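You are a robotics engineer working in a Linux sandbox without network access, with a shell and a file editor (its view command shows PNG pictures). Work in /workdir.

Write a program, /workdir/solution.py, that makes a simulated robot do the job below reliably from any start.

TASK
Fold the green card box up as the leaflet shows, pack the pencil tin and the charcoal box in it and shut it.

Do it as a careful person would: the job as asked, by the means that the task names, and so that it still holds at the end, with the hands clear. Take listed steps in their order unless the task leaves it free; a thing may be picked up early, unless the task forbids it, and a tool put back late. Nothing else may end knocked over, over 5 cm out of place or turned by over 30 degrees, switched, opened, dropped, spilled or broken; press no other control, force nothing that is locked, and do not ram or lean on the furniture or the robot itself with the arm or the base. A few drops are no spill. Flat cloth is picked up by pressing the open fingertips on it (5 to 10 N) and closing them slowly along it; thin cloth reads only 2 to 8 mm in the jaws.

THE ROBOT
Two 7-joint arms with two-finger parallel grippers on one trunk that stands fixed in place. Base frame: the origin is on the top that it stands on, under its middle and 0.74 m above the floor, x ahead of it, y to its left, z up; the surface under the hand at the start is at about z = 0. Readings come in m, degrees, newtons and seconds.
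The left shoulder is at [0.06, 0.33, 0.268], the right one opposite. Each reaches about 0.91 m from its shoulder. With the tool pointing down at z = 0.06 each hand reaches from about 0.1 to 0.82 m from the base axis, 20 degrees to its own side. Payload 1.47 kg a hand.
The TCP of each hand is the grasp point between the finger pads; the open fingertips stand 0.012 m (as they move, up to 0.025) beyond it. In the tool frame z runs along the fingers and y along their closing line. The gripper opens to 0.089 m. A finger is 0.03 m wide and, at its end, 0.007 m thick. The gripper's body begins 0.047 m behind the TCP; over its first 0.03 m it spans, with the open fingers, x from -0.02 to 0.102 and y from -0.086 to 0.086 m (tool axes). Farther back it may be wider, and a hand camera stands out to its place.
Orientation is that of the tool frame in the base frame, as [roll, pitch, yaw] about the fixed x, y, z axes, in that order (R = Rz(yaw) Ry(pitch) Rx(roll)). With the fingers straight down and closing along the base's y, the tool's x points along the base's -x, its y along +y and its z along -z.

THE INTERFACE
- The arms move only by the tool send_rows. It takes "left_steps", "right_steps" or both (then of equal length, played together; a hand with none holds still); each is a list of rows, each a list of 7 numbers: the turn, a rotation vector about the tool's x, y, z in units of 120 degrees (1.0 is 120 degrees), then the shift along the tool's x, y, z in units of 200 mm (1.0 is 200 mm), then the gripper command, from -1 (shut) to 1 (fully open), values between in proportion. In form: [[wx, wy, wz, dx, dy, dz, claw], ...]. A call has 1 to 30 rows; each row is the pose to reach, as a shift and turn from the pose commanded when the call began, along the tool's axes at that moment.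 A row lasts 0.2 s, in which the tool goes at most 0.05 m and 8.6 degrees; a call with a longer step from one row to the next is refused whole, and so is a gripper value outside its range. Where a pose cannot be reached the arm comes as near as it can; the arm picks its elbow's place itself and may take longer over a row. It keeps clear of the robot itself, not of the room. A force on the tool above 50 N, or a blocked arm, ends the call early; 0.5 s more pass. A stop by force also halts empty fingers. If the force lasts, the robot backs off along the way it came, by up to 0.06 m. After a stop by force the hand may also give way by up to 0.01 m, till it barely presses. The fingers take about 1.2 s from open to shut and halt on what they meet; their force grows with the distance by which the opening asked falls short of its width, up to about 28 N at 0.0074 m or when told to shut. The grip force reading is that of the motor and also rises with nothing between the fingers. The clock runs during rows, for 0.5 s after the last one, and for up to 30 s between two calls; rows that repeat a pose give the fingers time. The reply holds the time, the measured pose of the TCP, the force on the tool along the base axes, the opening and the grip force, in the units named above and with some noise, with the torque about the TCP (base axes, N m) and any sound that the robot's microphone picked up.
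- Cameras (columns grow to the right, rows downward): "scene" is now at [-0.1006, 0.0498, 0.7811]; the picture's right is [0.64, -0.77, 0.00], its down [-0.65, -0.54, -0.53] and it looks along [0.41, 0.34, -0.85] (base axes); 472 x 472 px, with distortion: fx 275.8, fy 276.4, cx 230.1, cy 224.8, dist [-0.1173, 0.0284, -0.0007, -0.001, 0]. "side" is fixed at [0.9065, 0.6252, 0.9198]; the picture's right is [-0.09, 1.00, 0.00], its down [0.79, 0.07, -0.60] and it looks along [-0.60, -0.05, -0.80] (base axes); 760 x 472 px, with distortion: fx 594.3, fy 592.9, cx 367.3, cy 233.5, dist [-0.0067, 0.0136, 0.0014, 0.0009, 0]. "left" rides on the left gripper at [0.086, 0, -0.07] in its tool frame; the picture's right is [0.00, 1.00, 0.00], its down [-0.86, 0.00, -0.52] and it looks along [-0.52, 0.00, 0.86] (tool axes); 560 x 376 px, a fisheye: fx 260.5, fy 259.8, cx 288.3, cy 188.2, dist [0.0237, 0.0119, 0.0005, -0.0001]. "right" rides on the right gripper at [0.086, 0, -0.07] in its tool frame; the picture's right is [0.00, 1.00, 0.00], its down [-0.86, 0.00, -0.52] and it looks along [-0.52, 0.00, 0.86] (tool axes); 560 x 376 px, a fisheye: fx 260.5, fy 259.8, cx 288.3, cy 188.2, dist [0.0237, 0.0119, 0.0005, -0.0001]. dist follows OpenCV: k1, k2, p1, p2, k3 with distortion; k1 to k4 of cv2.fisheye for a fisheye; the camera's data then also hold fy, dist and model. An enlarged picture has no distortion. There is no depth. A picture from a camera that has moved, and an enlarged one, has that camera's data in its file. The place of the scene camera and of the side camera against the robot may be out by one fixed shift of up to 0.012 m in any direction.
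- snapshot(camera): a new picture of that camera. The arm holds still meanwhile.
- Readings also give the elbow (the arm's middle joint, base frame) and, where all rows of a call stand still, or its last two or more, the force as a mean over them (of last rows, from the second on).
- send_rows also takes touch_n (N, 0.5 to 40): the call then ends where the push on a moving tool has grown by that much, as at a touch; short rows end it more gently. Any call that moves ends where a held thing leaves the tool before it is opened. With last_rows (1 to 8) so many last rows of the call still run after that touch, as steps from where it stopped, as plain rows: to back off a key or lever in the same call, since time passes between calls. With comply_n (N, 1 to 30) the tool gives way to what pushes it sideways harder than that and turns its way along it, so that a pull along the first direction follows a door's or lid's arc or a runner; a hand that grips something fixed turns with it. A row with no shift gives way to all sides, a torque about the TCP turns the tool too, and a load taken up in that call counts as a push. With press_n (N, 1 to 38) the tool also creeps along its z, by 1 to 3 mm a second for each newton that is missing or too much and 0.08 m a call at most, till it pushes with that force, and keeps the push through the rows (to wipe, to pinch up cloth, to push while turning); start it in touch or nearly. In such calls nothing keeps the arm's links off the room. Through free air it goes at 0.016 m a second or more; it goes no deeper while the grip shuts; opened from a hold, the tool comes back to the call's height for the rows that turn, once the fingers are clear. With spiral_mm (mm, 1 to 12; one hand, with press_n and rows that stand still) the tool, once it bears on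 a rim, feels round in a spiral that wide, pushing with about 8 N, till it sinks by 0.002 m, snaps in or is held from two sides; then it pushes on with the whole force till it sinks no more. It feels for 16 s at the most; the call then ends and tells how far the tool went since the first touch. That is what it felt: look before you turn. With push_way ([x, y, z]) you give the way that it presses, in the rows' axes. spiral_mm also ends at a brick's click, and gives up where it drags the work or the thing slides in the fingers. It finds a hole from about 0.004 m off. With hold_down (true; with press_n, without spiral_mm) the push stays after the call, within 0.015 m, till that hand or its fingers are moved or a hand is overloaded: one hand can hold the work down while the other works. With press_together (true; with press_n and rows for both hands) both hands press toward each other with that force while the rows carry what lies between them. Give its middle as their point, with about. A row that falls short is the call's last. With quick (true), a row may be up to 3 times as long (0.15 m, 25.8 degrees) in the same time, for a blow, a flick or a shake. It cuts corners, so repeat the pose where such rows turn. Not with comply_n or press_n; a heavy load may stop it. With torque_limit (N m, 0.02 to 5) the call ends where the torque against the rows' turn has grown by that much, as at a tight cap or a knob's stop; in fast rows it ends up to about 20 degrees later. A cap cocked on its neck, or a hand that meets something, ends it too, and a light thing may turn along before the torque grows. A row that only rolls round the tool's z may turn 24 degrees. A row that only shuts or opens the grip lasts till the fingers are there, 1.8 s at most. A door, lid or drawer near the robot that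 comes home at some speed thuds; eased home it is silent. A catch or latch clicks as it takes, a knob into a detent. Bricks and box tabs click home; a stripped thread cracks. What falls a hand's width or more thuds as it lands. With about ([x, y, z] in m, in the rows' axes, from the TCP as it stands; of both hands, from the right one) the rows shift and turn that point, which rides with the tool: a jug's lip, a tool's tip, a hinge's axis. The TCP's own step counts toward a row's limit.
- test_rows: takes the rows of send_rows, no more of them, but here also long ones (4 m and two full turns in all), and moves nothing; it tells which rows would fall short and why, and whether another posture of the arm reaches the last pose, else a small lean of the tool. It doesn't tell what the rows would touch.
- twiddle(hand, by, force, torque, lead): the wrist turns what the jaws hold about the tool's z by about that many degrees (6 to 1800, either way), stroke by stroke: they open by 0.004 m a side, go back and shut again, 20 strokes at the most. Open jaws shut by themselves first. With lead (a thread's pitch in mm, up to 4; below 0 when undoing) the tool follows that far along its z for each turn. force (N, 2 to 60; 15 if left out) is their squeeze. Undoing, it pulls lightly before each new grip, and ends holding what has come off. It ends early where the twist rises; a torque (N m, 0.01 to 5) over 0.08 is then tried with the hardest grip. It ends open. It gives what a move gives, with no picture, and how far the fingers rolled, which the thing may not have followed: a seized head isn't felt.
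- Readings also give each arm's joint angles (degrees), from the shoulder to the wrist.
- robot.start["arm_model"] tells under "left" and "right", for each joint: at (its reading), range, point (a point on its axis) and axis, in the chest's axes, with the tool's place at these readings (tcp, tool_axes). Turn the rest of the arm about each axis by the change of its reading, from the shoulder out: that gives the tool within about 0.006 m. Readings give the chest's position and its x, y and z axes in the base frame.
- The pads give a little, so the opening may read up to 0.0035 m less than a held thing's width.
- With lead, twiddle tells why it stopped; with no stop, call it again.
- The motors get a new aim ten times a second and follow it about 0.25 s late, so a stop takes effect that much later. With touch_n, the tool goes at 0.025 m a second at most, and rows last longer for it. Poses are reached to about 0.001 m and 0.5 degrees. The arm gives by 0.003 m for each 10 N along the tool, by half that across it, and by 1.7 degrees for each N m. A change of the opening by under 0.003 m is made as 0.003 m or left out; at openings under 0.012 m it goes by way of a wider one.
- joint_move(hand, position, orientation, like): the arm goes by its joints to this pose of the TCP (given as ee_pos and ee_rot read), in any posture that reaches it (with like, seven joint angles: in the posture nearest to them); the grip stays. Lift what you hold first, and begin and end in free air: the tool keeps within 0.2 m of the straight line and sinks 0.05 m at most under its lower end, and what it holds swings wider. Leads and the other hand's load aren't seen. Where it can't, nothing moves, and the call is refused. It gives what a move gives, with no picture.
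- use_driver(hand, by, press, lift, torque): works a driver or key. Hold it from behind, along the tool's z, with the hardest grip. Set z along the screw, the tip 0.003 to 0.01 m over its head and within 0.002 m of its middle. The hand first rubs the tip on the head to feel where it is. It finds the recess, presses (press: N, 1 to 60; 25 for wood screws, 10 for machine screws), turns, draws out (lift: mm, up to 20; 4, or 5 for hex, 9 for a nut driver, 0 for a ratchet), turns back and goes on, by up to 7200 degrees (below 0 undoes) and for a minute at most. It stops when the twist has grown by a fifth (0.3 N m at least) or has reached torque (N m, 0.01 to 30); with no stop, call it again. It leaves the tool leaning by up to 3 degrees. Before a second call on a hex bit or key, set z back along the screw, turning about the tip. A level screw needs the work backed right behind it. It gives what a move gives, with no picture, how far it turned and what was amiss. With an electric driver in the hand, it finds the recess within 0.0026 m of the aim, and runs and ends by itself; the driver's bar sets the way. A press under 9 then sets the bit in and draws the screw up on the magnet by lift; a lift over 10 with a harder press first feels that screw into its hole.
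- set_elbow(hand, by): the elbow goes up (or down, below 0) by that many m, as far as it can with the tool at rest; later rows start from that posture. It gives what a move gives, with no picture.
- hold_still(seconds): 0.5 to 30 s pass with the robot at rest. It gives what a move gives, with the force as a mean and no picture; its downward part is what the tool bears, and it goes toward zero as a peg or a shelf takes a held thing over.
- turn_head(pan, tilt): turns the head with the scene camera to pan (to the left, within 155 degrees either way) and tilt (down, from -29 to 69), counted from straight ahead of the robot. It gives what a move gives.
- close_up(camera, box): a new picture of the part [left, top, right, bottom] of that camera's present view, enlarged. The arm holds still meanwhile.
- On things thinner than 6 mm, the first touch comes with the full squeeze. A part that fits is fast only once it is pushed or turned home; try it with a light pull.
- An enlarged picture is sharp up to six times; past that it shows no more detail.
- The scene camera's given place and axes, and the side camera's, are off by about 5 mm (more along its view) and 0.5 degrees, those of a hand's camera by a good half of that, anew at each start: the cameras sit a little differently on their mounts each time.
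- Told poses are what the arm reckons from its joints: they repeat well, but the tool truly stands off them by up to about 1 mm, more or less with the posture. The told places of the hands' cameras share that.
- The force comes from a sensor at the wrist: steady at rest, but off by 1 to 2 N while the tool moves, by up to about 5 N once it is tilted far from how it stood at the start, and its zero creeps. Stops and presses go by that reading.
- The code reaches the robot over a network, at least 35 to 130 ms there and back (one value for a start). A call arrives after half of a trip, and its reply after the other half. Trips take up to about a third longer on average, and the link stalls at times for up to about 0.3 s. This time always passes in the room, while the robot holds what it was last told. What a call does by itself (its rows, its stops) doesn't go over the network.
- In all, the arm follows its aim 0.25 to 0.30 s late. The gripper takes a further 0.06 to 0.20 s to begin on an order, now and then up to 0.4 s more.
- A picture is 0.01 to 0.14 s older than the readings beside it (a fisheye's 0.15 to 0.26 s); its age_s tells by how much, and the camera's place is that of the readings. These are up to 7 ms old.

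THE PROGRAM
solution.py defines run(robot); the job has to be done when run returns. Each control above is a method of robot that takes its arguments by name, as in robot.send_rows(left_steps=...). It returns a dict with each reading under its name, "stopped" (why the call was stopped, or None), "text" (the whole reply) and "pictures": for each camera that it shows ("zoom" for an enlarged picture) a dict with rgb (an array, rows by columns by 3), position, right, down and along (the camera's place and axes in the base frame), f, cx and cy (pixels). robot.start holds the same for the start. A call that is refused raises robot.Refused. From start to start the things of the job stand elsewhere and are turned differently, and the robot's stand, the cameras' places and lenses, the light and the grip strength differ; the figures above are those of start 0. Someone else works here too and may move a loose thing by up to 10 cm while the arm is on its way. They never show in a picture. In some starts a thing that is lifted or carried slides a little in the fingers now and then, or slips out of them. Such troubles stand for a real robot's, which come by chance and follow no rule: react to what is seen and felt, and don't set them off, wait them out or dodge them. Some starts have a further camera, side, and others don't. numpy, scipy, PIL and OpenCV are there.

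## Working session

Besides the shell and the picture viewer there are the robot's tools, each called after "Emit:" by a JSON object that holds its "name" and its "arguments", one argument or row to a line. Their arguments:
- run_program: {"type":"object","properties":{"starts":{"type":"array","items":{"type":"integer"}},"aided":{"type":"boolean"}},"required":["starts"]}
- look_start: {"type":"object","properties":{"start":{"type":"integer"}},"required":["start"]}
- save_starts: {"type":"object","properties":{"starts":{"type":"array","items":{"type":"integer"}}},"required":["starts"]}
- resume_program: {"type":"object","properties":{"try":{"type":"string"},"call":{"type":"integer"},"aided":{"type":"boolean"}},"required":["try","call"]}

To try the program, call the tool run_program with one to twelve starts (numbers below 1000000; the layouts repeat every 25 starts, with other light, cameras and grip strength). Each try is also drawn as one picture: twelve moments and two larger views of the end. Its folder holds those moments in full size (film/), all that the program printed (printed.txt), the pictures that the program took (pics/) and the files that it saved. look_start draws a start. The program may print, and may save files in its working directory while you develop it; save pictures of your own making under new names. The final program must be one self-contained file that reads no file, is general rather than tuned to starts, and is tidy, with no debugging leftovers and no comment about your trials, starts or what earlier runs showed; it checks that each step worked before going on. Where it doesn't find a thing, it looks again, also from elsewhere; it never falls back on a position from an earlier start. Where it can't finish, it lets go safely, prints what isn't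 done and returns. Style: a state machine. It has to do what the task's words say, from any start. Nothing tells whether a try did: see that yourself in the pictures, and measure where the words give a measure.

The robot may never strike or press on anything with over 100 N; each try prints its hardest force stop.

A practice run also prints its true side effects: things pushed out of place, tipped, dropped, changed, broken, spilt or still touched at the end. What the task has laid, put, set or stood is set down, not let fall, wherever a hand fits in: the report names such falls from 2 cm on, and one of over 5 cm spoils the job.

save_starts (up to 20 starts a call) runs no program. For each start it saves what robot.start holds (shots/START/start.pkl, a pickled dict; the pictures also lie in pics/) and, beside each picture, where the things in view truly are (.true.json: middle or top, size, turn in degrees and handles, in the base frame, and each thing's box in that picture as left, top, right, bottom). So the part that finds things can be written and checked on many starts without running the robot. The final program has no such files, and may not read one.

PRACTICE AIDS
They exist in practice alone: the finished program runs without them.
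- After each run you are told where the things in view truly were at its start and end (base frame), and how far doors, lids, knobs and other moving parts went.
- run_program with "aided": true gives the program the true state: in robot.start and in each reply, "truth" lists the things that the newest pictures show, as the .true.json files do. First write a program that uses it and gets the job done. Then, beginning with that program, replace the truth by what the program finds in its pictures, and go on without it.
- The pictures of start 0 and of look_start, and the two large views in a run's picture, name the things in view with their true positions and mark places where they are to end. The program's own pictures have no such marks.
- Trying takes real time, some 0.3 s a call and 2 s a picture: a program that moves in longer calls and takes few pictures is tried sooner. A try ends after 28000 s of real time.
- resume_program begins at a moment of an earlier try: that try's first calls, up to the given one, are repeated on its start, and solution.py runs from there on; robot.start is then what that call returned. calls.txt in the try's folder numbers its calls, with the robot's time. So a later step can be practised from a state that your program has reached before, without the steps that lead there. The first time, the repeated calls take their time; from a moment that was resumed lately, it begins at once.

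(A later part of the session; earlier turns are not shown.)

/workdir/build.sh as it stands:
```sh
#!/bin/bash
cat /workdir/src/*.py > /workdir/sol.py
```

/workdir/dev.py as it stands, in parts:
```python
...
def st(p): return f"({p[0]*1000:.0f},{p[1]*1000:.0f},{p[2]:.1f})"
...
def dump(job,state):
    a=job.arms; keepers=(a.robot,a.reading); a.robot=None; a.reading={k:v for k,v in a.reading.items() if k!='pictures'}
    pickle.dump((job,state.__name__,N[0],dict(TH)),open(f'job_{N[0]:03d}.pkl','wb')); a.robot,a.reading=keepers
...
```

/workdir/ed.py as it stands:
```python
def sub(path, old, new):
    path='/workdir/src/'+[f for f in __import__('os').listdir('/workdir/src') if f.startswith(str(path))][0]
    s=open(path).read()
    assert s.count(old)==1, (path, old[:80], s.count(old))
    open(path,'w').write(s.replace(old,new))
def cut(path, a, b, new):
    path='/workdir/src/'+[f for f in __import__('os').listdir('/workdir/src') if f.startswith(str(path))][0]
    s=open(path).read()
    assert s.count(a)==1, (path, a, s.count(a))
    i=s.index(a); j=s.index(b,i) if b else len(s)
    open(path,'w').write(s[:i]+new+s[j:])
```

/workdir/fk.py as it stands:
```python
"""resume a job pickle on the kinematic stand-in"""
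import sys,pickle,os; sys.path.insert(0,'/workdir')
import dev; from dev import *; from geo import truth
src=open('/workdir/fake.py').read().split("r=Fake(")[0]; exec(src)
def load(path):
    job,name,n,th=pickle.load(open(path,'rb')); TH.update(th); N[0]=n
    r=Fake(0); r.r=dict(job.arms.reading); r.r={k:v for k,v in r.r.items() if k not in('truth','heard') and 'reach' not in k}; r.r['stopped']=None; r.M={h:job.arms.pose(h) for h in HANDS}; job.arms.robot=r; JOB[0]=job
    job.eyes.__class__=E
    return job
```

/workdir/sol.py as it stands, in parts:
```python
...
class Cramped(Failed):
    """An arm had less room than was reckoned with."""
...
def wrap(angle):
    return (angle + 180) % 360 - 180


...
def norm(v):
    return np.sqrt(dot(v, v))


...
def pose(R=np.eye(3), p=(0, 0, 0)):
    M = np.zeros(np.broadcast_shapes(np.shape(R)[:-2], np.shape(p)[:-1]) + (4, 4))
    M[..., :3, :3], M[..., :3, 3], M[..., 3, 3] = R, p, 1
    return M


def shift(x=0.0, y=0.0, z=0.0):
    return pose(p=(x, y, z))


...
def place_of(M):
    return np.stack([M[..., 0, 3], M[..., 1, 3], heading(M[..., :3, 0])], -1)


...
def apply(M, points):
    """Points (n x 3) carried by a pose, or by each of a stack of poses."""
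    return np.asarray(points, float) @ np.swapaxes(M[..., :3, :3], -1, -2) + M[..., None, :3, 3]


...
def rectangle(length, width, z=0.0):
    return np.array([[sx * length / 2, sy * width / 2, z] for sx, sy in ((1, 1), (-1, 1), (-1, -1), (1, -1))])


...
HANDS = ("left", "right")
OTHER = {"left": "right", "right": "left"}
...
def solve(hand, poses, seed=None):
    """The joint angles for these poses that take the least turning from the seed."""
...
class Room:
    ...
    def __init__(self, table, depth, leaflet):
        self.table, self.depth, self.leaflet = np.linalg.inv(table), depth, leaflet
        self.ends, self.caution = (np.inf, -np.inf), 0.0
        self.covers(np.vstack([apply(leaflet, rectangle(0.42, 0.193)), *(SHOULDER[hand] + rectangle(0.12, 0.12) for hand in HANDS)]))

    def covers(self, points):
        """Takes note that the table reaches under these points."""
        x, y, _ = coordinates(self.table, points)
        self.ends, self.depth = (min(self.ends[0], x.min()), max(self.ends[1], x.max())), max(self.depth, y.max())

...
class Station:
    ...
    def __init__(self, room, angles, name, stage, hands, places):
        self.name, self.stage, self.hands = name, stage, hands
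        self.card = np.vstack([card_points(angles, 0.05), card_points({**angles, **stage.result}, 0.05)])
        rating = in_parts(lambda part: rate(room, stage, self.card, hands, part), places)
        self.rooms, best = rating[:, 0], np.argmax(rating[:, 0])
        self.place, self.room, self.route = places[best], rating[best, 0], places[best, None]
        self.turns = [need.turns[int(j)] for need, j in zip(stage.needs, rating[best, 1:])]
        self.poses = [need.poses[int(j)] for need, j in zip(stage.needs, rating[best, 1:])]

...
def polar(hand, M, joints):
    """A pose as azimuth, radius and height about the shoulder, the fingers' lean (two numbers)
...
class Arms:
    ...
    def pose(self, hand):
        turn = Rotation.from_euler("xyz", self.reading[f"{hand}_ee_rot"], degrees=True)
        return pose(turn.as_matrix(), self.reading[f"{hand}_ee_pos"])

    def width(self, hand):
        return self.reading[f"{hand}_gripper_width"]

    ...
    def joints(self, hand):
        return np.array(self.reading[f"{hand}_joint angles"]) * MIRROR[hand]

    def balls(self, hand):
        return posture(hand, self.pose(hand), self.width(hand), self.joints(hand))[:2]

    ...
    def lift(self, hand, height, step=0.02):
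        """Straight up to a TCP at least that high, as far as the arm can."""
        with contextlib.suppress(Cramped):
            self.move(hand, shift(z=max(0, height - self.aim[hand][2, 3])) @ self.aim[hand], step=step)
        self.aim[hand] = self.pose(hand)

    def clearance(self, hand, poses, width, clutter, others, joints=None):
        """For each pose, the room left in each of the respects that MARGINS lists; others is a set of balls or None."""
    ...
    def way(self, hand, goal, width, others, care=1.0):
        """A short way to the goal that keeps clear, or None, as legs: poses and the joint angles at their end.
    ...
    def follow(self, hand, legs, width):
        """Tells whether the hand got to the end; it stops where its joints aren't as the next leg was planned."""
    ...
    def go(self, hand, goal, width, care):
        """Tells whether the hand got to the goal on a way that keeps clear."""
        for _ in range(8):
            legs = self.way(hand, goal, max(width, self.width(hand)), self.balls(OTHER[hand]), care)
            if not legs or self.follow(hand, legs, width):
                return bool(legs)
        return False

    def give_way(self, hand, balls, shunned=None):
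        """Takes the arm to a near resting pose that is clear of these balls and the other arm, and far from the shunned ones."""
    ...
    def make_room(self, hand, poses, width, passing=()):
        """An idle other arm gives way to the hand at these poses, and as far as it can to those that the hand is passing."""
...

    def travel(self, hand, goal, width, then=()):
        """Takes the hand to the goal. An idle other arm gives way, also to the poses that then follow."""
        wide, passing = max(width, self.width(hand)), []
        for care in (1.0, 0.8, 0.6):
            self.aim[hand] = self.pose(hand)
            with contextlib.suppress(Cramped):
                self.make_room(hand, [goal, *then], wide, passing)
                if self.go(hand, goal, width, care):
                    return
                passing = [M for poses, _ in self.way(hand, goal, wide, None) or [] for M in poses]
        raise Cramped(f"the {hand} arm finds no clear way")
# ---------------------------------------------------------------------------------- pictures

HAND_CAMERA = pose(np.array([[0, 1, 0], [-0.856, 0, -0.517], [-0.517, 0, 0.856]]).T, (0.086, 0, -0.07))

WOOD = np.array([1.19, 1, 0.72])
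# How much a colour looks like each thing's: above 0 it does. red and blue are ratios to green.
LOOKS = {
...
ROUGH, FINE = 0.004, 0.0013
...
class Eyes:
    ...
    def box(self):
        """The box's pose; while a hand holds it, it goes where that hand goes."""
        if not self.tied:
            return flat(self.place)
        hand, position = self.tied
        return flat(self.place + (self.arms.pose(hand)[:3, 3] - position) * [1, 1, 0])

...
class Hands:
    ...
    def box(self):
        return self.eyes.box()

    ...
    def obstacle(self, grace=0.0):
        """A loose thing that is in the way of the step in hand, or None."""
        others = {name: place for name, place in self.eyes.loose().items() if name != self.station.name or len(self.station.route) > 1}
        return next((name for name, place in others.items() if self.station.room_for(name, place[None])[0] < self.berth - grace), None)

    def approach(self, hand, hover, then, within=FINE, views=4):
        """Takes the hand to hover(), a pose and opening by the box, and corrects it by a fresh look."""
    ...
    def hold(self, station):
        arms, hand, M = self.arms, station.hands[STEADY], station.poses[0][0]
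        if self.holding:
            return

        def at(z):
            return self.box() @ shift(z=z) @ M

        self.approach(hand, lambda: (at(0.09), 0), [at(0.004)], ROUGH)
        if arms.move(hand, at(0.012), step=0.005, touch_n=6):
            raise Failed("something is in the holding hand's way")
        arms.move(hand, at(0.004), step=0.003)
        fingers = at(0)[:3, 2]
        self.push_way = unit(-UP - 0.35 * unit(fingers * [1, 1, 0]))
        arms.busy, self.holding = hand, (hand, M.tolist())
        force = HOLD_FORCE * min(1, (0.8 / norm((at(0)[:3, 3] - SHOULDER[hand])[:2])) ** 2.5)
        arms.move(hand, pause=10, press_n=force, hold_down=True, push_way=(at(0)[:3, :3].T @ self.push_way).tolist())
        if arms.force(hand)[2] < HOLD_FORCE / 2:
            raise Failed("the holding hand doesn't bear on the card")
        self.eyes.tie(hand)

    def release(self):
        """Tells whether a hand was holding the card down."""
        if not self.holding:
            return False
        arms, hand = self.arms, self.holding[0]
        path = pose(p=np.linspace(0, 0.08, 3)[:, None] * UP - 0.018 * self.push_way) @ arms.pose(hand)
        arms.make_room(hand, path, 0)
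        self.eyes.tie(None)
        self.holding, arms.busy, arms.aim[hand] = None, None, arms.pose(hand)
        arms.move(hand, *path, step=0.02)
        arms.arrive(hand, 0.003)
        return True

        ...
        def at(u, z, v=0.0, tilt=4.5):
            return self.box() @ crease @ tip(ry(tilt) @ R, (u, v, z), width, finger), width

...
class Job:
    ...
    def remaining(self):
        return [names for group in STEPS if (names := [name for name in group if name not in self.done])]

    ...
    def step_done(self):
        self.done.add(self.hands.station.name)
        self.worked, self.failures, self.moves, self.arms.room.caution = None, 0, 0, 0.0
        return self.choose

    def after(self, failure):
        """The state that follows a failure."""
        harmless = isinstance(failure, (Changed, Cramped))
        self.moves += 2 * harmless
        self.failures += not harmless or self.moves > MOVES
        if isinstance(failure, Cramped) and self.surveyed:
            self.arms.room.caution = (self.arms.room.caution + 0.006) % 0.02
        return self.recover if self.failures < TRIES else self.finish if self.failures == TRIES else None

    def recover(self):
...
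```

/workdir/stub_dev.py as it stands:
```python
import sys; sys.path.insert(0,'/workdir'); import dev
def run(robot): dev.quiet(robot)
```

```bash
cd /workdir && cat dev.py; cat ed.py; cat lg.sh; cat stub_res.py
```

```text
"""development wrapper: logging, aided eyes, pickles for resuming"""
import sys,os,pickle,time,inspect,traceback
sys.path.insert(0,'/workdir')
import numpy as np, sol
from sol import *
from geo import boxpose
np.set_printoptions(precision=3,suppress=True,linewidth=250)
TH={}; N=[0]; JOB=[None]; T0=time.time()
NAME={'lid flap':'flap','right lid wing':'right wing','left lid wing':'left wing'}
def note(r):
    for t in r.get('truth') or []: TH[t['name'].replace('green card box ','')]=t
def true_angles(): return {NAME.get(n,n):t['now'] for n,t in TH.items() if 'now' in t}
def true_place():
    c,a=boxpose(TH); y=TH['green card box']['yaw']; a=np.degrees(a)
    return np.array([*c,y+np.clip(wrap(a-y),-.5,.5)])
def pl(t): return np.array([*t['centre'][:2],t['yaw']])
ab=lambda n:''.join(w[0] for w in n.split()).upper()
last={}
def changed():
    out=[]
    for n,v in sorted(true_angles().items()):
        if abs(v-last.get(n,0))>0.9: out.append(f'{ab(n)}={v:.0f}'); last[n]=v
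    return ' '.join(out)
def st(p): return f"({p[0]*1000:.0f},{p[1]*1000:.0f},{p[2]:.1f})"
_call=Arms.call
def call(self,control,**k):
    r=_call(self,control,**k); N[0]+=1; note(r)
    fr=[f for f in inspect.stack(0) if f.filename.endswith('sol.py')]
    who=[f for f in fr if f.function not in('call','move','wait','grip','lift','follow','arrive','shot','straighten','glance','<listcomp>')]
    tag='<'.join(f.function for f in who[:2])+f':{who[0].lineno}' if who else ''
    h=[x for x in HANDS if x+'_steps' in k]; s=f"  {N[0]} t={self.reading['time']:.0f} {control[:4]} {tag}"
    if h: LAST[0]=h[0]
    h=LAST[0]; j=JOB[0]
    if j and j.eyes.place is not None and control in('send_rows','hold_still'):
        Bi=np.linalg.inv(j.eyes.box()); M=self.pose(h); w=self.width(h); t=apply(Bi@M,[tip_offset(w)])[0]*1000
        el=norm(posture(h,M,w)[0]-self.balls(h)[0]).max()*1000
        s+=f" {h[0]} tip={np.round(t,1)} F={np.round(Bi[:3,:3]@self.force(h),1)} w={w*1000:.1f}"+(f" el={el:.0f}" if el>40 else '')
        if self.busy and self.busy!=h: s+=f" O={np.round(Bi[:3,:3]@self.force(self.busy)).astype(int)}"
    if TH: s+=' '+changed()
    for kk in r:
        if 'out of reach' in kk or kk=='heard': s+=f' !!{kk[:12]} {str(r[kk])[:70]}'
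    if r.get('stopped') and 'as much as' not in r['stopped']: s+=' STOP '+r['stopped'][11:90]
    print(s); return r
LAST=['left']
Arms.call=call
_shot=Eyes.shot
def shot(self,camera):
    s=_shot(self,camera); s.n=N[0]; return s
Eyes.shot=shot
_track=Eyes.track
def track(self,shots,worked,slack):
    t=time.process_time(); before=(self.state(),self.covariance.copy()); fit=_track(self,shots,worked,slack)
    pickle.dump(dict(shots=[(s.n,s.picture,s.balls,s.hand) for s in shots],prior=before,worked=worked,slack=slack,truth=dict(TH),fit=fit.state),open(f'trk_{N[0]:03d}_{len(shots)}.pkl','wb'))
    print(f"  {N[0]} trk {''.join((s.hand or 's')[0] for s in shots)} {st(fit.state)} n={fit.found.sum()} f={fit.found.mean():.2f} sd={fit.spreads[:2].max()*1000:.1f},{fit.spreads[2]:.2f}",*[f"{ab(w)}={fit.state[CREASE[w]]:.0f}~{fit.spreads[CREASE[w]]:.1f}{tuple(map(int,fit.count(w)))}" for w in (sol.sets_of(worked)[0][:2] if worked else [])],f"{time.process_time()-t:.0f}s")
    return fit
Eyes.track=track
_look=Eyes.look_at_box
def look(self,*a,**k):
    r=_look(self,*a,**k)
    if TH:
        d=place_of(np.linalg.inv(flat(true_place()))@self.box()); ta=true_angles()
        print(f"  {N[0]} ERR {st(d)}",*[f"{ab(n)}{self.angles[n]-v:+.0f}" for n,v in ta.items() if abs(self.angles[n]-v)>3.5],*[n[0]+st(ierr(self,n)) for n in self.loose() if n in TH and norm(ierr(self,n)[:2])>.005])
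    return r
Eyes.look_at_box=look
def ierr(e,n):
    d=place_of(np.linalg.inv(flat(pl(TH[n])))@flat(e.items[n])); d[2]=(d[2]+90)%180-90; return d
_spot=Eyes.spot_item
def spot(self,name,shots,near=None,*a):
    r=_spot(self,name,shots,near,*a)
    if inspect.stack(0)[1].function!='spot_items':
        pickle.dump(dict(shots=[(s.n,s.picture,s.balls,s.hand,s.camera) for s in shots],name=name,near=near,truth=dict(TH)),open(f'itm_{N[0]:03d}.pkl','wb'))
        print(f"  {N[0]} item {name[0]} {st(self.items[name]) if r else 'none'}",*(['ERR',st(ierr(self,name)),f"z={TH[name]['centre'][2]*1000:.0f} tilt={TH[name].get('tilt')}"] if r and name in TH else []))
    return r
Eyes.spot_item=spot
LF=[]
_watch=Eyes.watch_leaflet
def watch(self):
    before=self.page; _watch(self)
    if 'leaflet' in TH:
        t=pl(TH['leaflet']); moved=not LF or (t!=LF[-1]).any(); LF.append(t); L=lambda a,b:st(place_of(np.linalg.inv(flat(a))@flat(b)))
        if moved or before is not self.page: print(f"# LEAFLET {N[0]} moved {L(LF[0],t)} err {L(t,place_of(self.arms.room.leaflet))}",'updated'*(before is not self.page))
    elif before is not self.page: print('# LEAFLET updated',N[0],st(self.page-before))
Eyes.watch_leaflet=watch
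def dump(job,state):
    a=job.arms; keepers=(a.robot,a.reading); a.robot=None; a.reading={k:v for k,v in a.reading.items() if k!='pictures'}
    pickle.dump((job,state.__name__,N[0],dict(TH)),open(f'job_{N[0]:03d}.pkl','wb')); a.robot,a.reading=keepers
def main(robot,eyes=None,resume=None,until=None,tries=None,hook=None):
    note(robot.start)
    if eyes: sol.Eyes=eyes
    if tries: sol.TRIES=tries
    if resume:
        job,name,N[0],th=pickle.load(open(resume,'rb')); TH.update({**th,**TH}); job.arms.robot=robot; state=getattr(job,name)
    else: job=Job(robot); state=job.survey
    JOB[0]=job
    if hook: state=hook(job) or state
    while state:
        name=state.__name__; S=job.hands.station
        if name=='choose': dump(job,state)
        elif S and name in('crease','pack','shift_box','clear'):
            print(f"# {N[0]} t={job.arms.reading['time']:.0f} {name} {job.hands.obstacle() or ''} [{S.name}] v{[x.needs[0].points[0].tolist() for x in STAGES[S.name]].index(S.stage.needs[0].points[0].tolist())} by {S.hands[1]} room={S.room*1000:.0f} at {st(place_of(job.eyes.box()))}"+(f" -> {st(S.place)}" if len(S.route)>1 else ''))
        if until and until in job.done: break
        try:
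            state=state()
            if name=='check': print('# OK',S.name,round(job.eyes.angles[S.name]),*(['true',round(true_angles().get(S.name,-1))] if TH else []))
        except Failed as f:
            print(f'# TROUBLE at {N[0]} in {name}:',f); state=job.after(f)
        except Exception:
            print('# CRASH',traceback.format_exc()[-900:]); break
    print('# END missing',sum(job.remaining(),[]),f"t={job.arms.reading['time']:.0f} calls={N[0]} wall={time.time()-T0:.0f} cpu={time.process_time():.0f}",*(['leaflet',st(LF[-1]-LF[0])] if LF else []))
def quiet(robot,**k):
    """full log to a file, only the headlines to the report"""
    import io,contextlib
    with open('log.txt','w',buffering=1) as f, contextlib.redirect_stdout(f): main(robot,**k)
    L=[l.strip() for l in open('log.txt') if l.startswith(('# TROUBLE','# END','# CRASH'))]
    print('\n'.join(x[:120] for x in L[-4:]))
def sub(path, old, new):
    path='/workdir/src/'+[f for f in __import__('os').listdir('/workdir/src') if f.startswith(str(path))][0]
    s=open(path).read()
    assert s.count(old)==1, (path, old[:80], s.count(old))
    open(path,'w').write(s.replace(old,new))
def cut(path, a, b, new):
    path='/workdir/src/'+[f for f in __import__('os').listdir('/workdir/src') if f.startswith(str(path))][0]
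    s=open(path).read()
    assert s.count(a)==1, (path, a, s.count(a))
    i=s.index(a); j=s.index(b,i) if b else len(s)
    open(path,'w').write(s[:i]+new+s[j:])
#!/bin/bash
# lg.sh run from to : calls of a log; lg.sh run : headlines
if [ -z "$2" ]; then grep '^#' /workdir/runs/$1/log.txt | sed 's/ room=/ r/; s/^# //' | cut -c1-130; else awk -v a=$2 -v b=$3 '{n=($1=="#")?last:$1; last=n; if(n>=a&&n<=b) print}' /workdir/runs/$1/log.txt | sed 's/  */ /g; s/ send / /; s/<crease//; s/\[ /[/g; s/ \]/]/g' | cut -c1-${4:-150}; fi
import sys; sys.path.insert(0,'/workdir'); import dev
def run(robot): dev.quiet(robot,resume='/workdir/runs/PKL',until=UNTIL)
```

```bash
cd /workdir && cp -r src src_ctx13 && python - <<'E'
from ed import *
sub(20,"        self.ends, self.caution = (np.inf, -np.inf), 0.0\n","        self.ends = (np.inf, -np.inf)\n        self.caution, self.setbacks = 0.0, []\n")
sub(30,"""        self.rooms, best = rating[:, 0], np.argmax(rating[:, 0])
""","""        for other in room.setbacks:
            if other.stage is stage and other.hands == hands:
                rating[:, 0] -= 0.005 * ((norm((places - other.place)[:, :2]) < 0.05) & (abs(wrap(places[:, 2] - other.place[2])) < 12))
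        self.rooms, best = rating[:, 0], np.argmax(rating[:, 0])
""")
sub(70,"""        self.worked, self.failures, self.moves, self.arms.room.caution = None, 0, 0, 0.0
""","""        self.worked, self.failures, self.moves = None, 0, 0
        self.arms.room.caution, self.arms.room.setbacks = 0.0, []
""")
sub(70,"""            self.arms.room.caution = (self.arms.room.caution + 0.006) % 0.02
""","""            self.arms.room.caution = (self.arms.room.caution + 0.006) % 0.02
            self.arms.room.setbacks.append(self.hands.station)
""")
sub(60,"""        self.approach(hand, lambda: (at(0.09), 0), [at(0.004)], ROUGH)
""","""        if arms.room.setbacks:    # the working arm may not get past the steady one, so it goes first
            arms.travel(OTHER[hand], shift(z=0.02) @ self.box() @ station.poses[1][-1], station.stage.needs[1].width)
        self.approach(hand, lambda: (at(0.09), 0), [at(0.004)], ROUGH)
""")
s=open('fk.py').read()
if 'setbacks' not in s:
    s=s.replace("    job.eyes.__class__=E\n","    job.eyes.__class__=E; job.arms.room.__dict__.setdefault('setbacks',[])\n"); open('fk.py','w').write(s)
E
./build.sh; export OMP_NUM_THREADS=1 OPENBLAS_NUM_THREADS=1
cat > t_lf.py <<'E'
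from fk import *
job=load(os.path.abspath(sys.argv[1])); os.makedirs('/tmp/wk'+sys.argv[3],exist_ok=True); os.chdir('/tmp/wk'+sys.argv[3])
room=job.arms.room; room.leaflet=shift(y=float(sys.argv[2]))@room.leaflet; room.covers(apply(room.leaflet,rectangle(.42,.193)))
state=job.choose
while state:
    S=job.hands.station; name=state.__name__
    if S and name in('crease','pack','shift_box','clear'): print('#',name,job.hands.obstacle() or '',S.name,S.hands[1],round(S.room*1000),st(place_of(job.eyes.box())),'->',st(S.place),flush=True)
    try: state=state()
    except Failed as f: print('# TROUBLE',f); state=job.after(f)
print('# END',job.remaining())
E
(timeout 560 python t_lf.py /tmp/fk/4/job_002.pkl -0.35 a > /tmp/la.txt 2>&1 &  timeout 560 python t_lf.py /tmp/fk/1/job_002.pkl -0.35 b > /tmp/lb.txt 2>&1; wait); for x in a b; do echo == $x; grep '^#' /tmp/l$x.txt | cut -c1-110; tail -1 /tmp/l$x.txt | cut -c1-150; done
```

```text
== a
# clear pencil tin left side left 24 (12,-157,-167.0) -> (222,123,-167.0)
# shift_box  left side left 24 (12,-157,-167.0) -> (222,123,-167.0)
# shift_box  left side left 24 (12,-115,-167.0) -> (222,125,-167.0)
# shift_box  left side right 15 (42,-55,-167.0) -> (205,52,-167.0)
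# shift_box  left side left 24 (82,5,-167.0) -> (222,125,-167.0)
# shift_box  left side left 24 (142,55,-167.0) -> (222,125,-167.0)
# crease  left side left 13 (202,105,-167.0) -> (202,105,-167.0)
# shift_box  right side left 24 (202,105,-167.0) -> (368,159,-209.8)
# crease  right side left 24 (368,159,150.3) -> (368,159,150.3)
# crease  left back ear right 24 (368,159,150.3) -> (368,159,150.3)
# TROUBLE the right arm finds no clear way
# crease  left back ear right 16 (368,159,150.3) -> (368,159,150.3)
# TROUBLE the right arm finds nowhere to rest
# TROUBLE the right arm finds nowhere to rest
# clear pencil tin right back ear right 14 (368,159,150.3) -> (394,133,137.5)
# shift_box  right back ear right 20 (368,159,150.3) -> (348,-7,112.8)
# crease  right back ear right 20 (348,-7,112.8) -> (348,-7,112.8)
# crease  right front ear right 24 (348,-7,112.8) -> (348,-7,112.8)
# clear pencil tin left front ear right 24 (348,-7,112.8) -> (348,-7,112.8)
# crease  left front ear right 24 (348,-7,112.8) -> (348,-7,112.8)
# shift_box  front wall right 22 (348,-7,112.8) -> (274,-27,118.0)
# crease  front wall right 22 (274,-27,118.0) -> (274,-27,118.0)
# TROUBLE the right arm finds no clear way
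# crease  front wall right 11 (274,-27,118.0) -> (274,-27,118.0)
# shift_box  left wing right 24 (274,-27,118.0) -> (434,93,125.5)
# TROUBLE the left arm finds no clear way
# shift_box  right wing left 21 (274,-27,118.0) -> (420,13,80.5)
# TROUBLE the left arm finds no clear way
# shift_box  left wing right 19 (274,-27,118.0) -> (334,93,165.3)
# TROUBLE the left arm finds no clear way
# shift_box  left wing right 16 (274,-27,118.0) -> (428,127,157.8)
# TROUBLE the left arm finds no clear way
# shift_box  right wing left 20 (274,-27,118.0) -> (374,-21,73.0)
# TROUBLE the left arm finds no clear way
# shift_box  right wing right 19 (274,-27,118.0) -> (440,-73,108.3)
# TROUBLE the left arm finds no clear way
# shift_box  left wing right 13 (274,-27,118.0) -> (408,139,142.8)
# TROUBLE the left arm finds no clear way
# shift_box  right wing right 22 (274,-27,118.0) -> (440,113,123.3)
# TROUBLE the left arm finds no clear way
# shift_box  left wing right 21 (274,-27,118.0) -> (440,-33,93.3)
# TROUBLE the left arm finds no clear way
# shift_box  left wing right 15 (274,-27,118.0) -> (428,127,157.8)
# shift_box  left wing right 15 (274,-27,118.0) -> (428,127,157.8)
== b
# clear pencil tin left side left 24 (122,-154,-173.3) -> (252,-24,-173.3)
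# shift_box  left side right 24 (122,-154,-173.3) -> (212,-1,-173.3)
# shift_box  left side right 24 (132,-84,-173.3) -> (212,-1,-173.3)
# crease  left side left 12 (182,-34,-173.3) -> (182,-34,-173.3)
# AUDIT 80 hold:1641 left side right lim 1 [ -7. -50.  23.]
# AUDIT 81 hold:1643 left side right lim 0 [ -7. -50.  15.]
# AUDIT 82 hold:1648 left side right lim 0 [ -7. -50.  15.]
# shift_box  right side right 24 (182,-34,-173.3) -> (302,-74,-128.3)
# crease  right side right 24 (302,-74,-128.3) -> (302,-74,-128.3)
# crease  right back ear right 17 (302,-74,-128.3) -> (302,-74,-128.3)
# crease  left back ear right 17 (302,-74,-128.3) -> (302,-74,-128.3)
# crease  right front ear left 20 (302,-74,-128.3) -> (302,-74,-128.3)
# crease  left front ear left 20 (302,-74,-128.3) -> (302,-74,-128.3)
# clear pencil tin front wall left 14 (302,-74,-128.3) -> (336,92,-175.5)
# shift_box  front wall left 14 (302,-74,-128.3) -> (336,92,-175.5)
# crease  front wall left 14 (336,92,-175.5) -> (336,92,-175.5)
# crease  right wing right 24 (336,92,-175.5) -> (336,92,-175.5)
# crease  left wing right 24 (336,92,-175.5) -> (336,92,-175.5)
# crease  flap right 24 (336,92,-175.5) -> (336,92,-175.5)
# shift_box  back wall right 15 (336,92,-175.5) -> (342,232,-165.8)
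# crease  back wall right 15 (342,232,-165.8) -> (342,232,-165.8)
# pack  pencil tin left 24 (342,232,-165.8) -> (342,232,-165.8)
# pack  charcoal box left 24 (342,232,-165.8) -> (342,232,-165.8)
# pack  charcoal box left 24 (342,232,-165.8) -> (342,232,-165.8)
# crease  lid right 21 (342,232,-165.8) -> (342,232,-165.8)
# END []
# END []
```

```bash
cd /workdir && export OMP_NUM_THREADS=1 OPENBLAS_NUM_THREADS=1; cat > t_st.py <<'E'
"""t_st.py job.pkl dy tag : like t_lf, but pickles each failed travel"""
from fk import *
job=load(os.path.abspath(sys.argv[1])); os.makedirs('/tmp/wk'+sys.argv[3],exist_ok=True); os.chdir('/tmp/wk'+sys.argv[3])
room=job.arms.room; room.leaflet=shift(y=float(sys.argv[2]))@room.leaflet; room.covers(apply(room.leaflet,rectangle(.42,.193)))
K=[0]
def wrapf(name):
    _t=getattr(Arms,name)
    def f(self,hand,*a,**k):
        r=self.robot; self.robot=None; p=self.reading.pop('pictures',0); before=pickle.dumps((job,name,hand,a,k)); self.robot=r
        try: return _t(self,hand,*a,**k)
        except Cramped as c:
            K[0]+=1; print('# FAILED',K[0],name,hand,N[0],[f.function for f in inspect.stack(0)][1:5],'busy',self.busy,'loaded',self.loaded,flush=True)
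            open(f'before{K[0]}.pkl','wb').write(before)
            self.robot=None; self.reading.pop('pictures',0); pickle.dump((job,name,hand,a,k),open(f'stuck{K[0]}.pkl','wb')); self.robot=r
            if K[0]>=int(sys.argv[4]): sys.exit()
            raise
    setattr(Arms,name,f)
wrapf('travel'); wrapf('give_way')
state=job.choose
while state:
    try: state=state()
    except Failed as f: print('# TROUBLE',f); state=job.after(f)
E
timeout 570 python t_st.py /tmp/fk/4/job_002.pkl -0.35 a 9 2>&1 | grep -E '^#|Error' | cut -c1-150
```

```text
# FAILED 1 travel right 180 ['approach', 'ear', 'crease', '<module>'] busy left loaded None
# TROUBLE the right arm finds no clear way
# FAILED 2 give_way right 214 ['make_room', 'release', 'choose', '<module>'] busy left loaded None
# TROUBLE the right arm finds nowhere to rest
# FAILED 3 give_way right 215 ['make_room', 'release', 'let_go', 'recover'] busy left loaded None
# TROUBLE the right arm finds nowhere to rest
# FAILED 4 travel right 378 ['approach', 'land', 'front_wall', 'crease'] busy left loaded None
# TROUBLE the right arm finds no clear way
# FAILED 5 give_way right 432 ['make_room', 'travel', 'f', 'approach'] busy None loaded None
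# FAILED 6 give_way right 432 ['make_room', 'travel', 'f', 'approach'] busy None loaded None
# FAILED 7 give_way right 432 ['make_room', 'travel', 'f', 'approach'] busy None loaded None
# FAILED 8 travel left 432 ['approach', 'take_wall', 'slide', 'shift_box'] busy None loaded None
# TROUBLE the left arm finds no clear way
# FAILED 9 give_way right 436 ['make_room', 'travel', 'f', 'approach'] busy None loaded None
```

```bash
cd /workdir && export OMP_NUM_THREADS=1 OPENBLAS_NUM_THREADS=1; cat > /tmp/s.py <<'E'
import sys; sys.path.insert(0,'/workdir')
from fk import *
for f in sys.argv[1:]:
    job,name,hand,args,k=pickle.load(open(f,'rb')); a=job.arms; o=a.balls(OTHER[hand]); print('==',f,name,hand,'box',st(job.eyes.place))
    for h in HANDS: print(h,'polar',np.round(polar(h,a.aim[h],a.joints(h)),2),'J',np.round(a.joints(h)),'planned',np.round(solve(h,a.aim[h])),'tcp',np.round(a.aim[h][:3,3],2))
    print('clear now',np.round(a.clearance(hand,a.aim[hand][None],a.opening[hand],a.clutter(),o,a.joints(hand)[None])*1000))
    if name=='travel':
        g=args[0]; print('goal',np.round(polar(hand,g,solve(hand,g)),2),np.round(solve(hand,g)),np.round(a.clearance(hand,g[None],args[1],a.clutter(),o)*1000))
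        print('alone',bool(a.way(hand,g,args[1],None)),bool(a.way(hand,g,args[1],None,.6)))
E
python /tmp/s.py /tmp/wka/stuck{1,2,4,5}.pkl /tmp/wka/before1.pkl /tmp/wka/before4.pkl
```

```text
== /tmp/wka/stuck1.pkl travel right box (368,159,150.3)
left polar [-66.94   0.44   0.03  46.63   5.88  97.19] J [ -94.   30.    9.  119.   42.   63. -146.] planned [-100.   30.   16.  119.   39.   61. -144.] tcp [ 0.23 -0.07  0.03]
right polar [-85.     0.4    0.2   -0.    -0.     1.37] J [-85. -11.  -0. 134.  -0.  57.  -1.] planned [-85. -11.  -0. 134.  -0.  57.  -1.] tcp [ 0.09 -0.73  0.2 ]
clear now [[100. 215. 275. 329. 266. 486. 177. 219. 432.  67.]]
goal [ 41.77   0.5    0.1    0.    -0.   108.48] [  42.   16.    0.  119.    0.   45. -108.] [[100. 225. 164. 208. 134. 296.  77.  36. 129.  40.]]
alone True True
== /tmp/wka/stuck2.pkl give_way right box (368,159,150.3)
left polar [-66.94   0.44   0.03  46.63   5.88  97.19] J [ -94.   30.    9.  119.   42.   63. -146.] planned [-100.   30.   16.  119.   39.   61. -144.] tcp [ 0.23 -0.07  0.03]
right polar [ 44.4    0.55   0.11   0.    -0.   105.85] J [  44.   22.   -0.  108.    0.   50. -106.] planned [  44.   23.    0.  108.    0.   50. -106.] tcp [0.45 0.05 0.11]
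clear now [[ 94. 218. 209. 212. 118. 279.  87.  43. 171.  43.]]
== /tmp/wka/stuck4.pkl travel right box (274,-27,118.0)
left polar [-68.96   0.42   0.03  45.41  12.14 104.96] J [ -94.   30.    7.  118.   38.   67. -149.] planned [ -99.   30.   12.  119.   35.   66. -148.] tcp [ 0.21 -0.06  0.03]
right polar [-85.     0.4    0.33  -0.    -0.    41.03] J [-85. -15.  -0. 116.  -0.  79. -41.] planned [-85. -15.  -0. 116.  -0.  79. -41.] tcp [ 0.09 -0.73  0.33]
clear now [[100. 224. 333. 328. 292. 488. 307. 325. 486.  65.]]
goal [46.14  0.54  0.11  2.02  6.18 71.86] [ 45.  25.   1. 103.   2.  59. -74.] [[ 97. 216. 228. 211. 130. 274.  86.  83. 164.  37.]]
alone True True
== /tmp/wka/stuck5.pkl give_way right box (274,-27,118.0)
left polar [-68.17   0.42   0.13  45.57  11.51 104.17] J [ -94.   17.    7.  119.   37.   77. -143.] planned [ -93.   17.    6.  119.   37.   77. -143.] tcp [ 0.21 -0.06  0.13]
right polar [50.43  0.44  0.11  0.   -0.   67.57] J [ 52.   4.  -2. 133.   0.  43. -68.] planned [ 50.   4.   0. 133.   0.  43. -68.] tcp [0.34 0.01 0.11]
clear now [[ 91. 205. 185. 254. 238. 349.  87.  30.  58.  40.]]
== /tmp/wka/before1.pkl travel right box (368,159,150.3)
left polar [-66.94   0.44   0.03  46.63   5.88  97.19] J [ -94.   30.    9.  119.   42.   63. -146.] planned [-100.   30.   16.  119.   39.   61. -144.] tcp [ 0.23 -0.07  0.03]
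right polar [-85.     0.4    0.2   -0.    -0.     1.37] J [-85. -11.  -0. 134.  -0.  57.  -1.] planned [-85. -11.  -0. 134.  -0.  57.  -1.] tcp [ 0.09 -0.73  0.2 ]
clear now [[100. 215. 275. 329. 266. 486. 177. 219. 432.  67.]]
goal [ 41.77   0.5    0.1    0.    -0.   108.48] [  42.   16.    0.  119.    0.   45. -108.] [[100. 225. 164. 208. 134. 296.  77.  36. 129.  40.]]
alone True True
== /tmp/wka/before4.pkl travel right box (274,-27,118.0)
left polar [-68.96   0.42   0.03  45.41  12.14 104.96] J [ -94.   30.    7.  118.   38.   67. -149.] planned [ -99.   30.   12.  119.   35.   66. -148.] tcp [ 0.21 -0.06  0.03]
right polar [-85.     0.4    0.33  -0.    -0.    41.03] J [-85. -15.  -0. 116.  -0.  79. -41.] planned [-85. -15.  -0. 116.  -0.  79. -41.] tcp [ 0.09 -0.73  0.33]
clear now [[100. 224. 333. 328. 292. 488. 307. 325. 486.  65.]]
goal [46.14  0.54  0.11  2.02  6.18 71.86] [ 45.  25.   1. 103.   2.  59. -74.] [[ 97. 216. 228. 211. 130. 274.  86.  83. 164.  37.]]
alone True True
```

```bash
cd /workdir && export OMP_NUM_THREADS=1 OPENBLAS_NUM_THREADS=1; python - <<'E'
from ed import *
cut(40,'''    def travel(self''','''
''' and None,'''    def travel(self, hand, goal, width, then=()):
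        """Takes the hand to the goal. An idle other arm gives way, also to the poses that then follow."""
        wide, passing = max(width, self.width(hand)), []
        for care in (1.0, 0.8, 0.6):
            self.aim[hand] = self.pose(hand)
            try:
                self.make_room(hand, [goal, *then], wide, passing)
                if self.go(hand, goal, width, care):
                    return
                passing = [M for poses, _ in self.way(hand, goal, wide, None) or [] for M in poses]
            except Cramped:
                with contextlib.suppress(Cramped):    # this arm may be what blocks the other one
                    self.give_way(hand, self.balls(OTHER[hand]))
        raise Cramped(f"the {hand} arm finds no clear way")


''')
sub(60,"""        arms.make_room(hand, path, 0)
""","""        with contextlib.suppress(Cramped):
            arms.make_room(hand, path, 0)
""")
E
./build.sh; sed -n '/def travel/,/^class/p' sol.py | head -24
(timeout 560 python t_lf.py /tmp/fk/4/job_002.pkl -0.35 a > /tmp/la.txt 2>&1 &  timeout 560 python t_lf.py /tmp/fk/1/job_002.pkl 0 b > /tmp/lb.txt 2>&1; wait); for x in a b; do echo == $x; grep '^#' /tmp/l$x.txt | cut -c1-110 | tail -n +8; tail -1 /tmp/l$x.txt | cut -c1-150; done
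```

```text
    def travel(self, hand, goal, width, then=()):
        """Takes the hand to the goal. An idle other arm gives way, also to the poses that then follow."""
        wide, passing = max(width, self.width(hand)), []
        for care in (1.0, 0.8, 0.6):
            self.aim[hand] = self.pose(hand)
            try:
                self.make_room(hand, [goal, *then], wide, passing)
                if self.go(hand, goal, width, care):
                    return
                passing = [M for poses, _ in self.way(hand, goal, wide, None) or [] for M in poses]
            except Cramped:
                with contextlib.suppress(Cramped):    # this arm may be what blocks the other one
                    self.give_way(hand, self.balls(OTHER[hand]))
        raise Cramped(f"the {hand} arm finds no clear way")


# ---------------------------------------------------------------------------------- pictures

HAND_CAMERA = pose(np.array([[0, 1, 0], [-0.856, 0, -0.517], [-0.517, 0, 0.856]]).T, (0.086, 0, -0.07))

WOOD = np.array([1.19, 1, 0.72])
# How much a colour looks like each thing's: above 0 it does. red and blue are ratios to green.
LOOKS = {
    "card": lambda red, blue, green: np.minimum(0.88 + 9 / green - red, 0.85 - blue) / 0.09,
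== a
# shift_box  right side left 24 (202,105,-167.0) -> (368,159,-209.8)
# crease  right side left 24 (368,159,150.3) -> (368,159,150.3)
# crease  left back ear right 24 (368,159,150.3) -> (368,159,150.3)
# TROUBLE the right arm finds no clear way
# crease  left back ear right 16 (368,159,150.3) -> (368,159,150.3)
# crease  right back ear right 17 (368,159,150.3) -> (368,159,150.3)
# crease  right front ear left 24 (368,159,150.3) -> (368,159,150.3)
# crease  left front ear left 24 (368,159,150.3) -> (368,159,150.3)
# crease  front wall left 24 (368,159,150.3) -> (368,159,150.3)
# crease  left wing right 24 (368,159,150.3) -> (368,159,150.3)
# TROUBLE the right arm finds no clear way
# crease  left wing right 16 (368,159,150.3) -> (368,159,150.3)
# TROUBLE the right arm finds no clear way
# shift_box  right wing right 18 (368,159,150.3) -> (294,133,190.0)
# crease  right wing right 18 (294,133,-170.0) -> (294,133,-170.0)
# crease  left wing right 24 (294,133,-170.0) -> (294,133,-170.0)
# crease  flap right 19 (294,133,-170.0) -> (294,133,-170.0)
# shift_box  back wall right 9 (294,133,-170.0) -> (320,299,-177.5)
# crease  back wall right 9 (320,299,-177.5) -> (320,299,-177.5)
# AUDIT 491 back_wall:1854 back wall right lim -10 [ -0. 360.  15.]
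# AUDIT 492 back_wall:1856 back wall right lim -8 [ -0. 337.  15.]
# pack  pencil tin left 13 (320,299,-177.5) -> (320,299,-177.5)
# pack  charcoal box left 13 (320,299,-177.5) -> (320,299,-177.5)
# pack  charcoal box left 13 (320,299,-177.5) -> (320,299,-177.5)
# crease  lid right 13 (320,299,-177.5) -> (320,299,-177.5)
# END []
# END []
== b
# crease  left side left 10 (187,139,171.7) -> (187,139,171.7)
# shift_box  right side left 16 (187,139,171.7) -> (221,79,156.7)
# crease  right side left 16 (221,79,156.7) -> (221,79,156.7)
# AUDIT 169 hold:1646 right side right lim -6 [ 5. 49. 23.]
# AUDIT 170 hold:1648 right side right lim -10 [ 5. 49. 15.]
# AUDIT 171 hold:1653 right side right lim -10 [ 5. 49. 15.]
# AUDIT 188 fold:1742 right side left lim -1 [ 69. -35.  36.]
# AUDIT 191 release:1668 left back ear right lim -2 [ 8. 44. 32.]
# shift_box  left back ear left 22 (221,79,156.7) -> (207,79,117.0)
# crease  left back ear left 22 (207,79,117.0) -> (207,79,117.0)
# AUDIT 230 ear:1762 left back ear left robot -3 [-70. 124.  10.]
# AUDIT 232 ear:1764 left back ear left robot 0 [-46.  96.  10.]
# shift_box  right back ear right 15 (207,79,117.0) -> (333,133,126.7)
# crease  right back ear right 15 (333,133,126.7) -> (333,133,126.7)
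# crease  right front ear left 15 (333,133,126.7) -> (333,133,126.7)
# crease  left front ear left 15 (333,133,126.7) -> (333,133,126.7)
# shift_box  front wall left 22 (333,133,126.7) -> (299,179,136.5)
# crease  front wall left 22 (299,179,136.5) -> (299,179,136.5)
# shift_box  left wing left 22 (299,179,136.5) -> (419,159,91.5)
# crease  left wing left 22 (419,159,91.5) -> (419,159,91.5)
# shift_box  right wing left 22 (419,159,91.5) -> (499,165,101.2)
# crease  right wing left 22 (499,165,101.2) -> (499,165,101.2)
# AUDIT 480 fold:1742 right wing left lim 2 [ 74. 255.  30.]
# crease  flap left 22 (499,165,101.2) -> (499,165,101.2)
# shift_box  back wall left 13 (499,165,101.2) -> (333,179,93.7)
# crease  back wall left 13 (333,179,93.7) -> (333,179,93.7)
# pack  pencil tin left 24 (333,179,93.7) -> (333,179,93.7)
# pack  pencil tin left 24 (333,179,93.7) -> (333,179,93.7)
# pack  charcoal box left 24 (333,179,93.7) -> (333,179,93.7)
# pack  charcoal box left 24 (333,179,93.7) -> (333,179,93.7)
# shift_box  lid right 24 (333,179,93.7) -> (373,179,131.2)
# crease  lid right 24 (373,179,131.2) -> (373,179,131.2)
# END []
# END []
```

```bash
cd /workdir && cp stub_dev.py solution.py
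```

```text
(no output)
```

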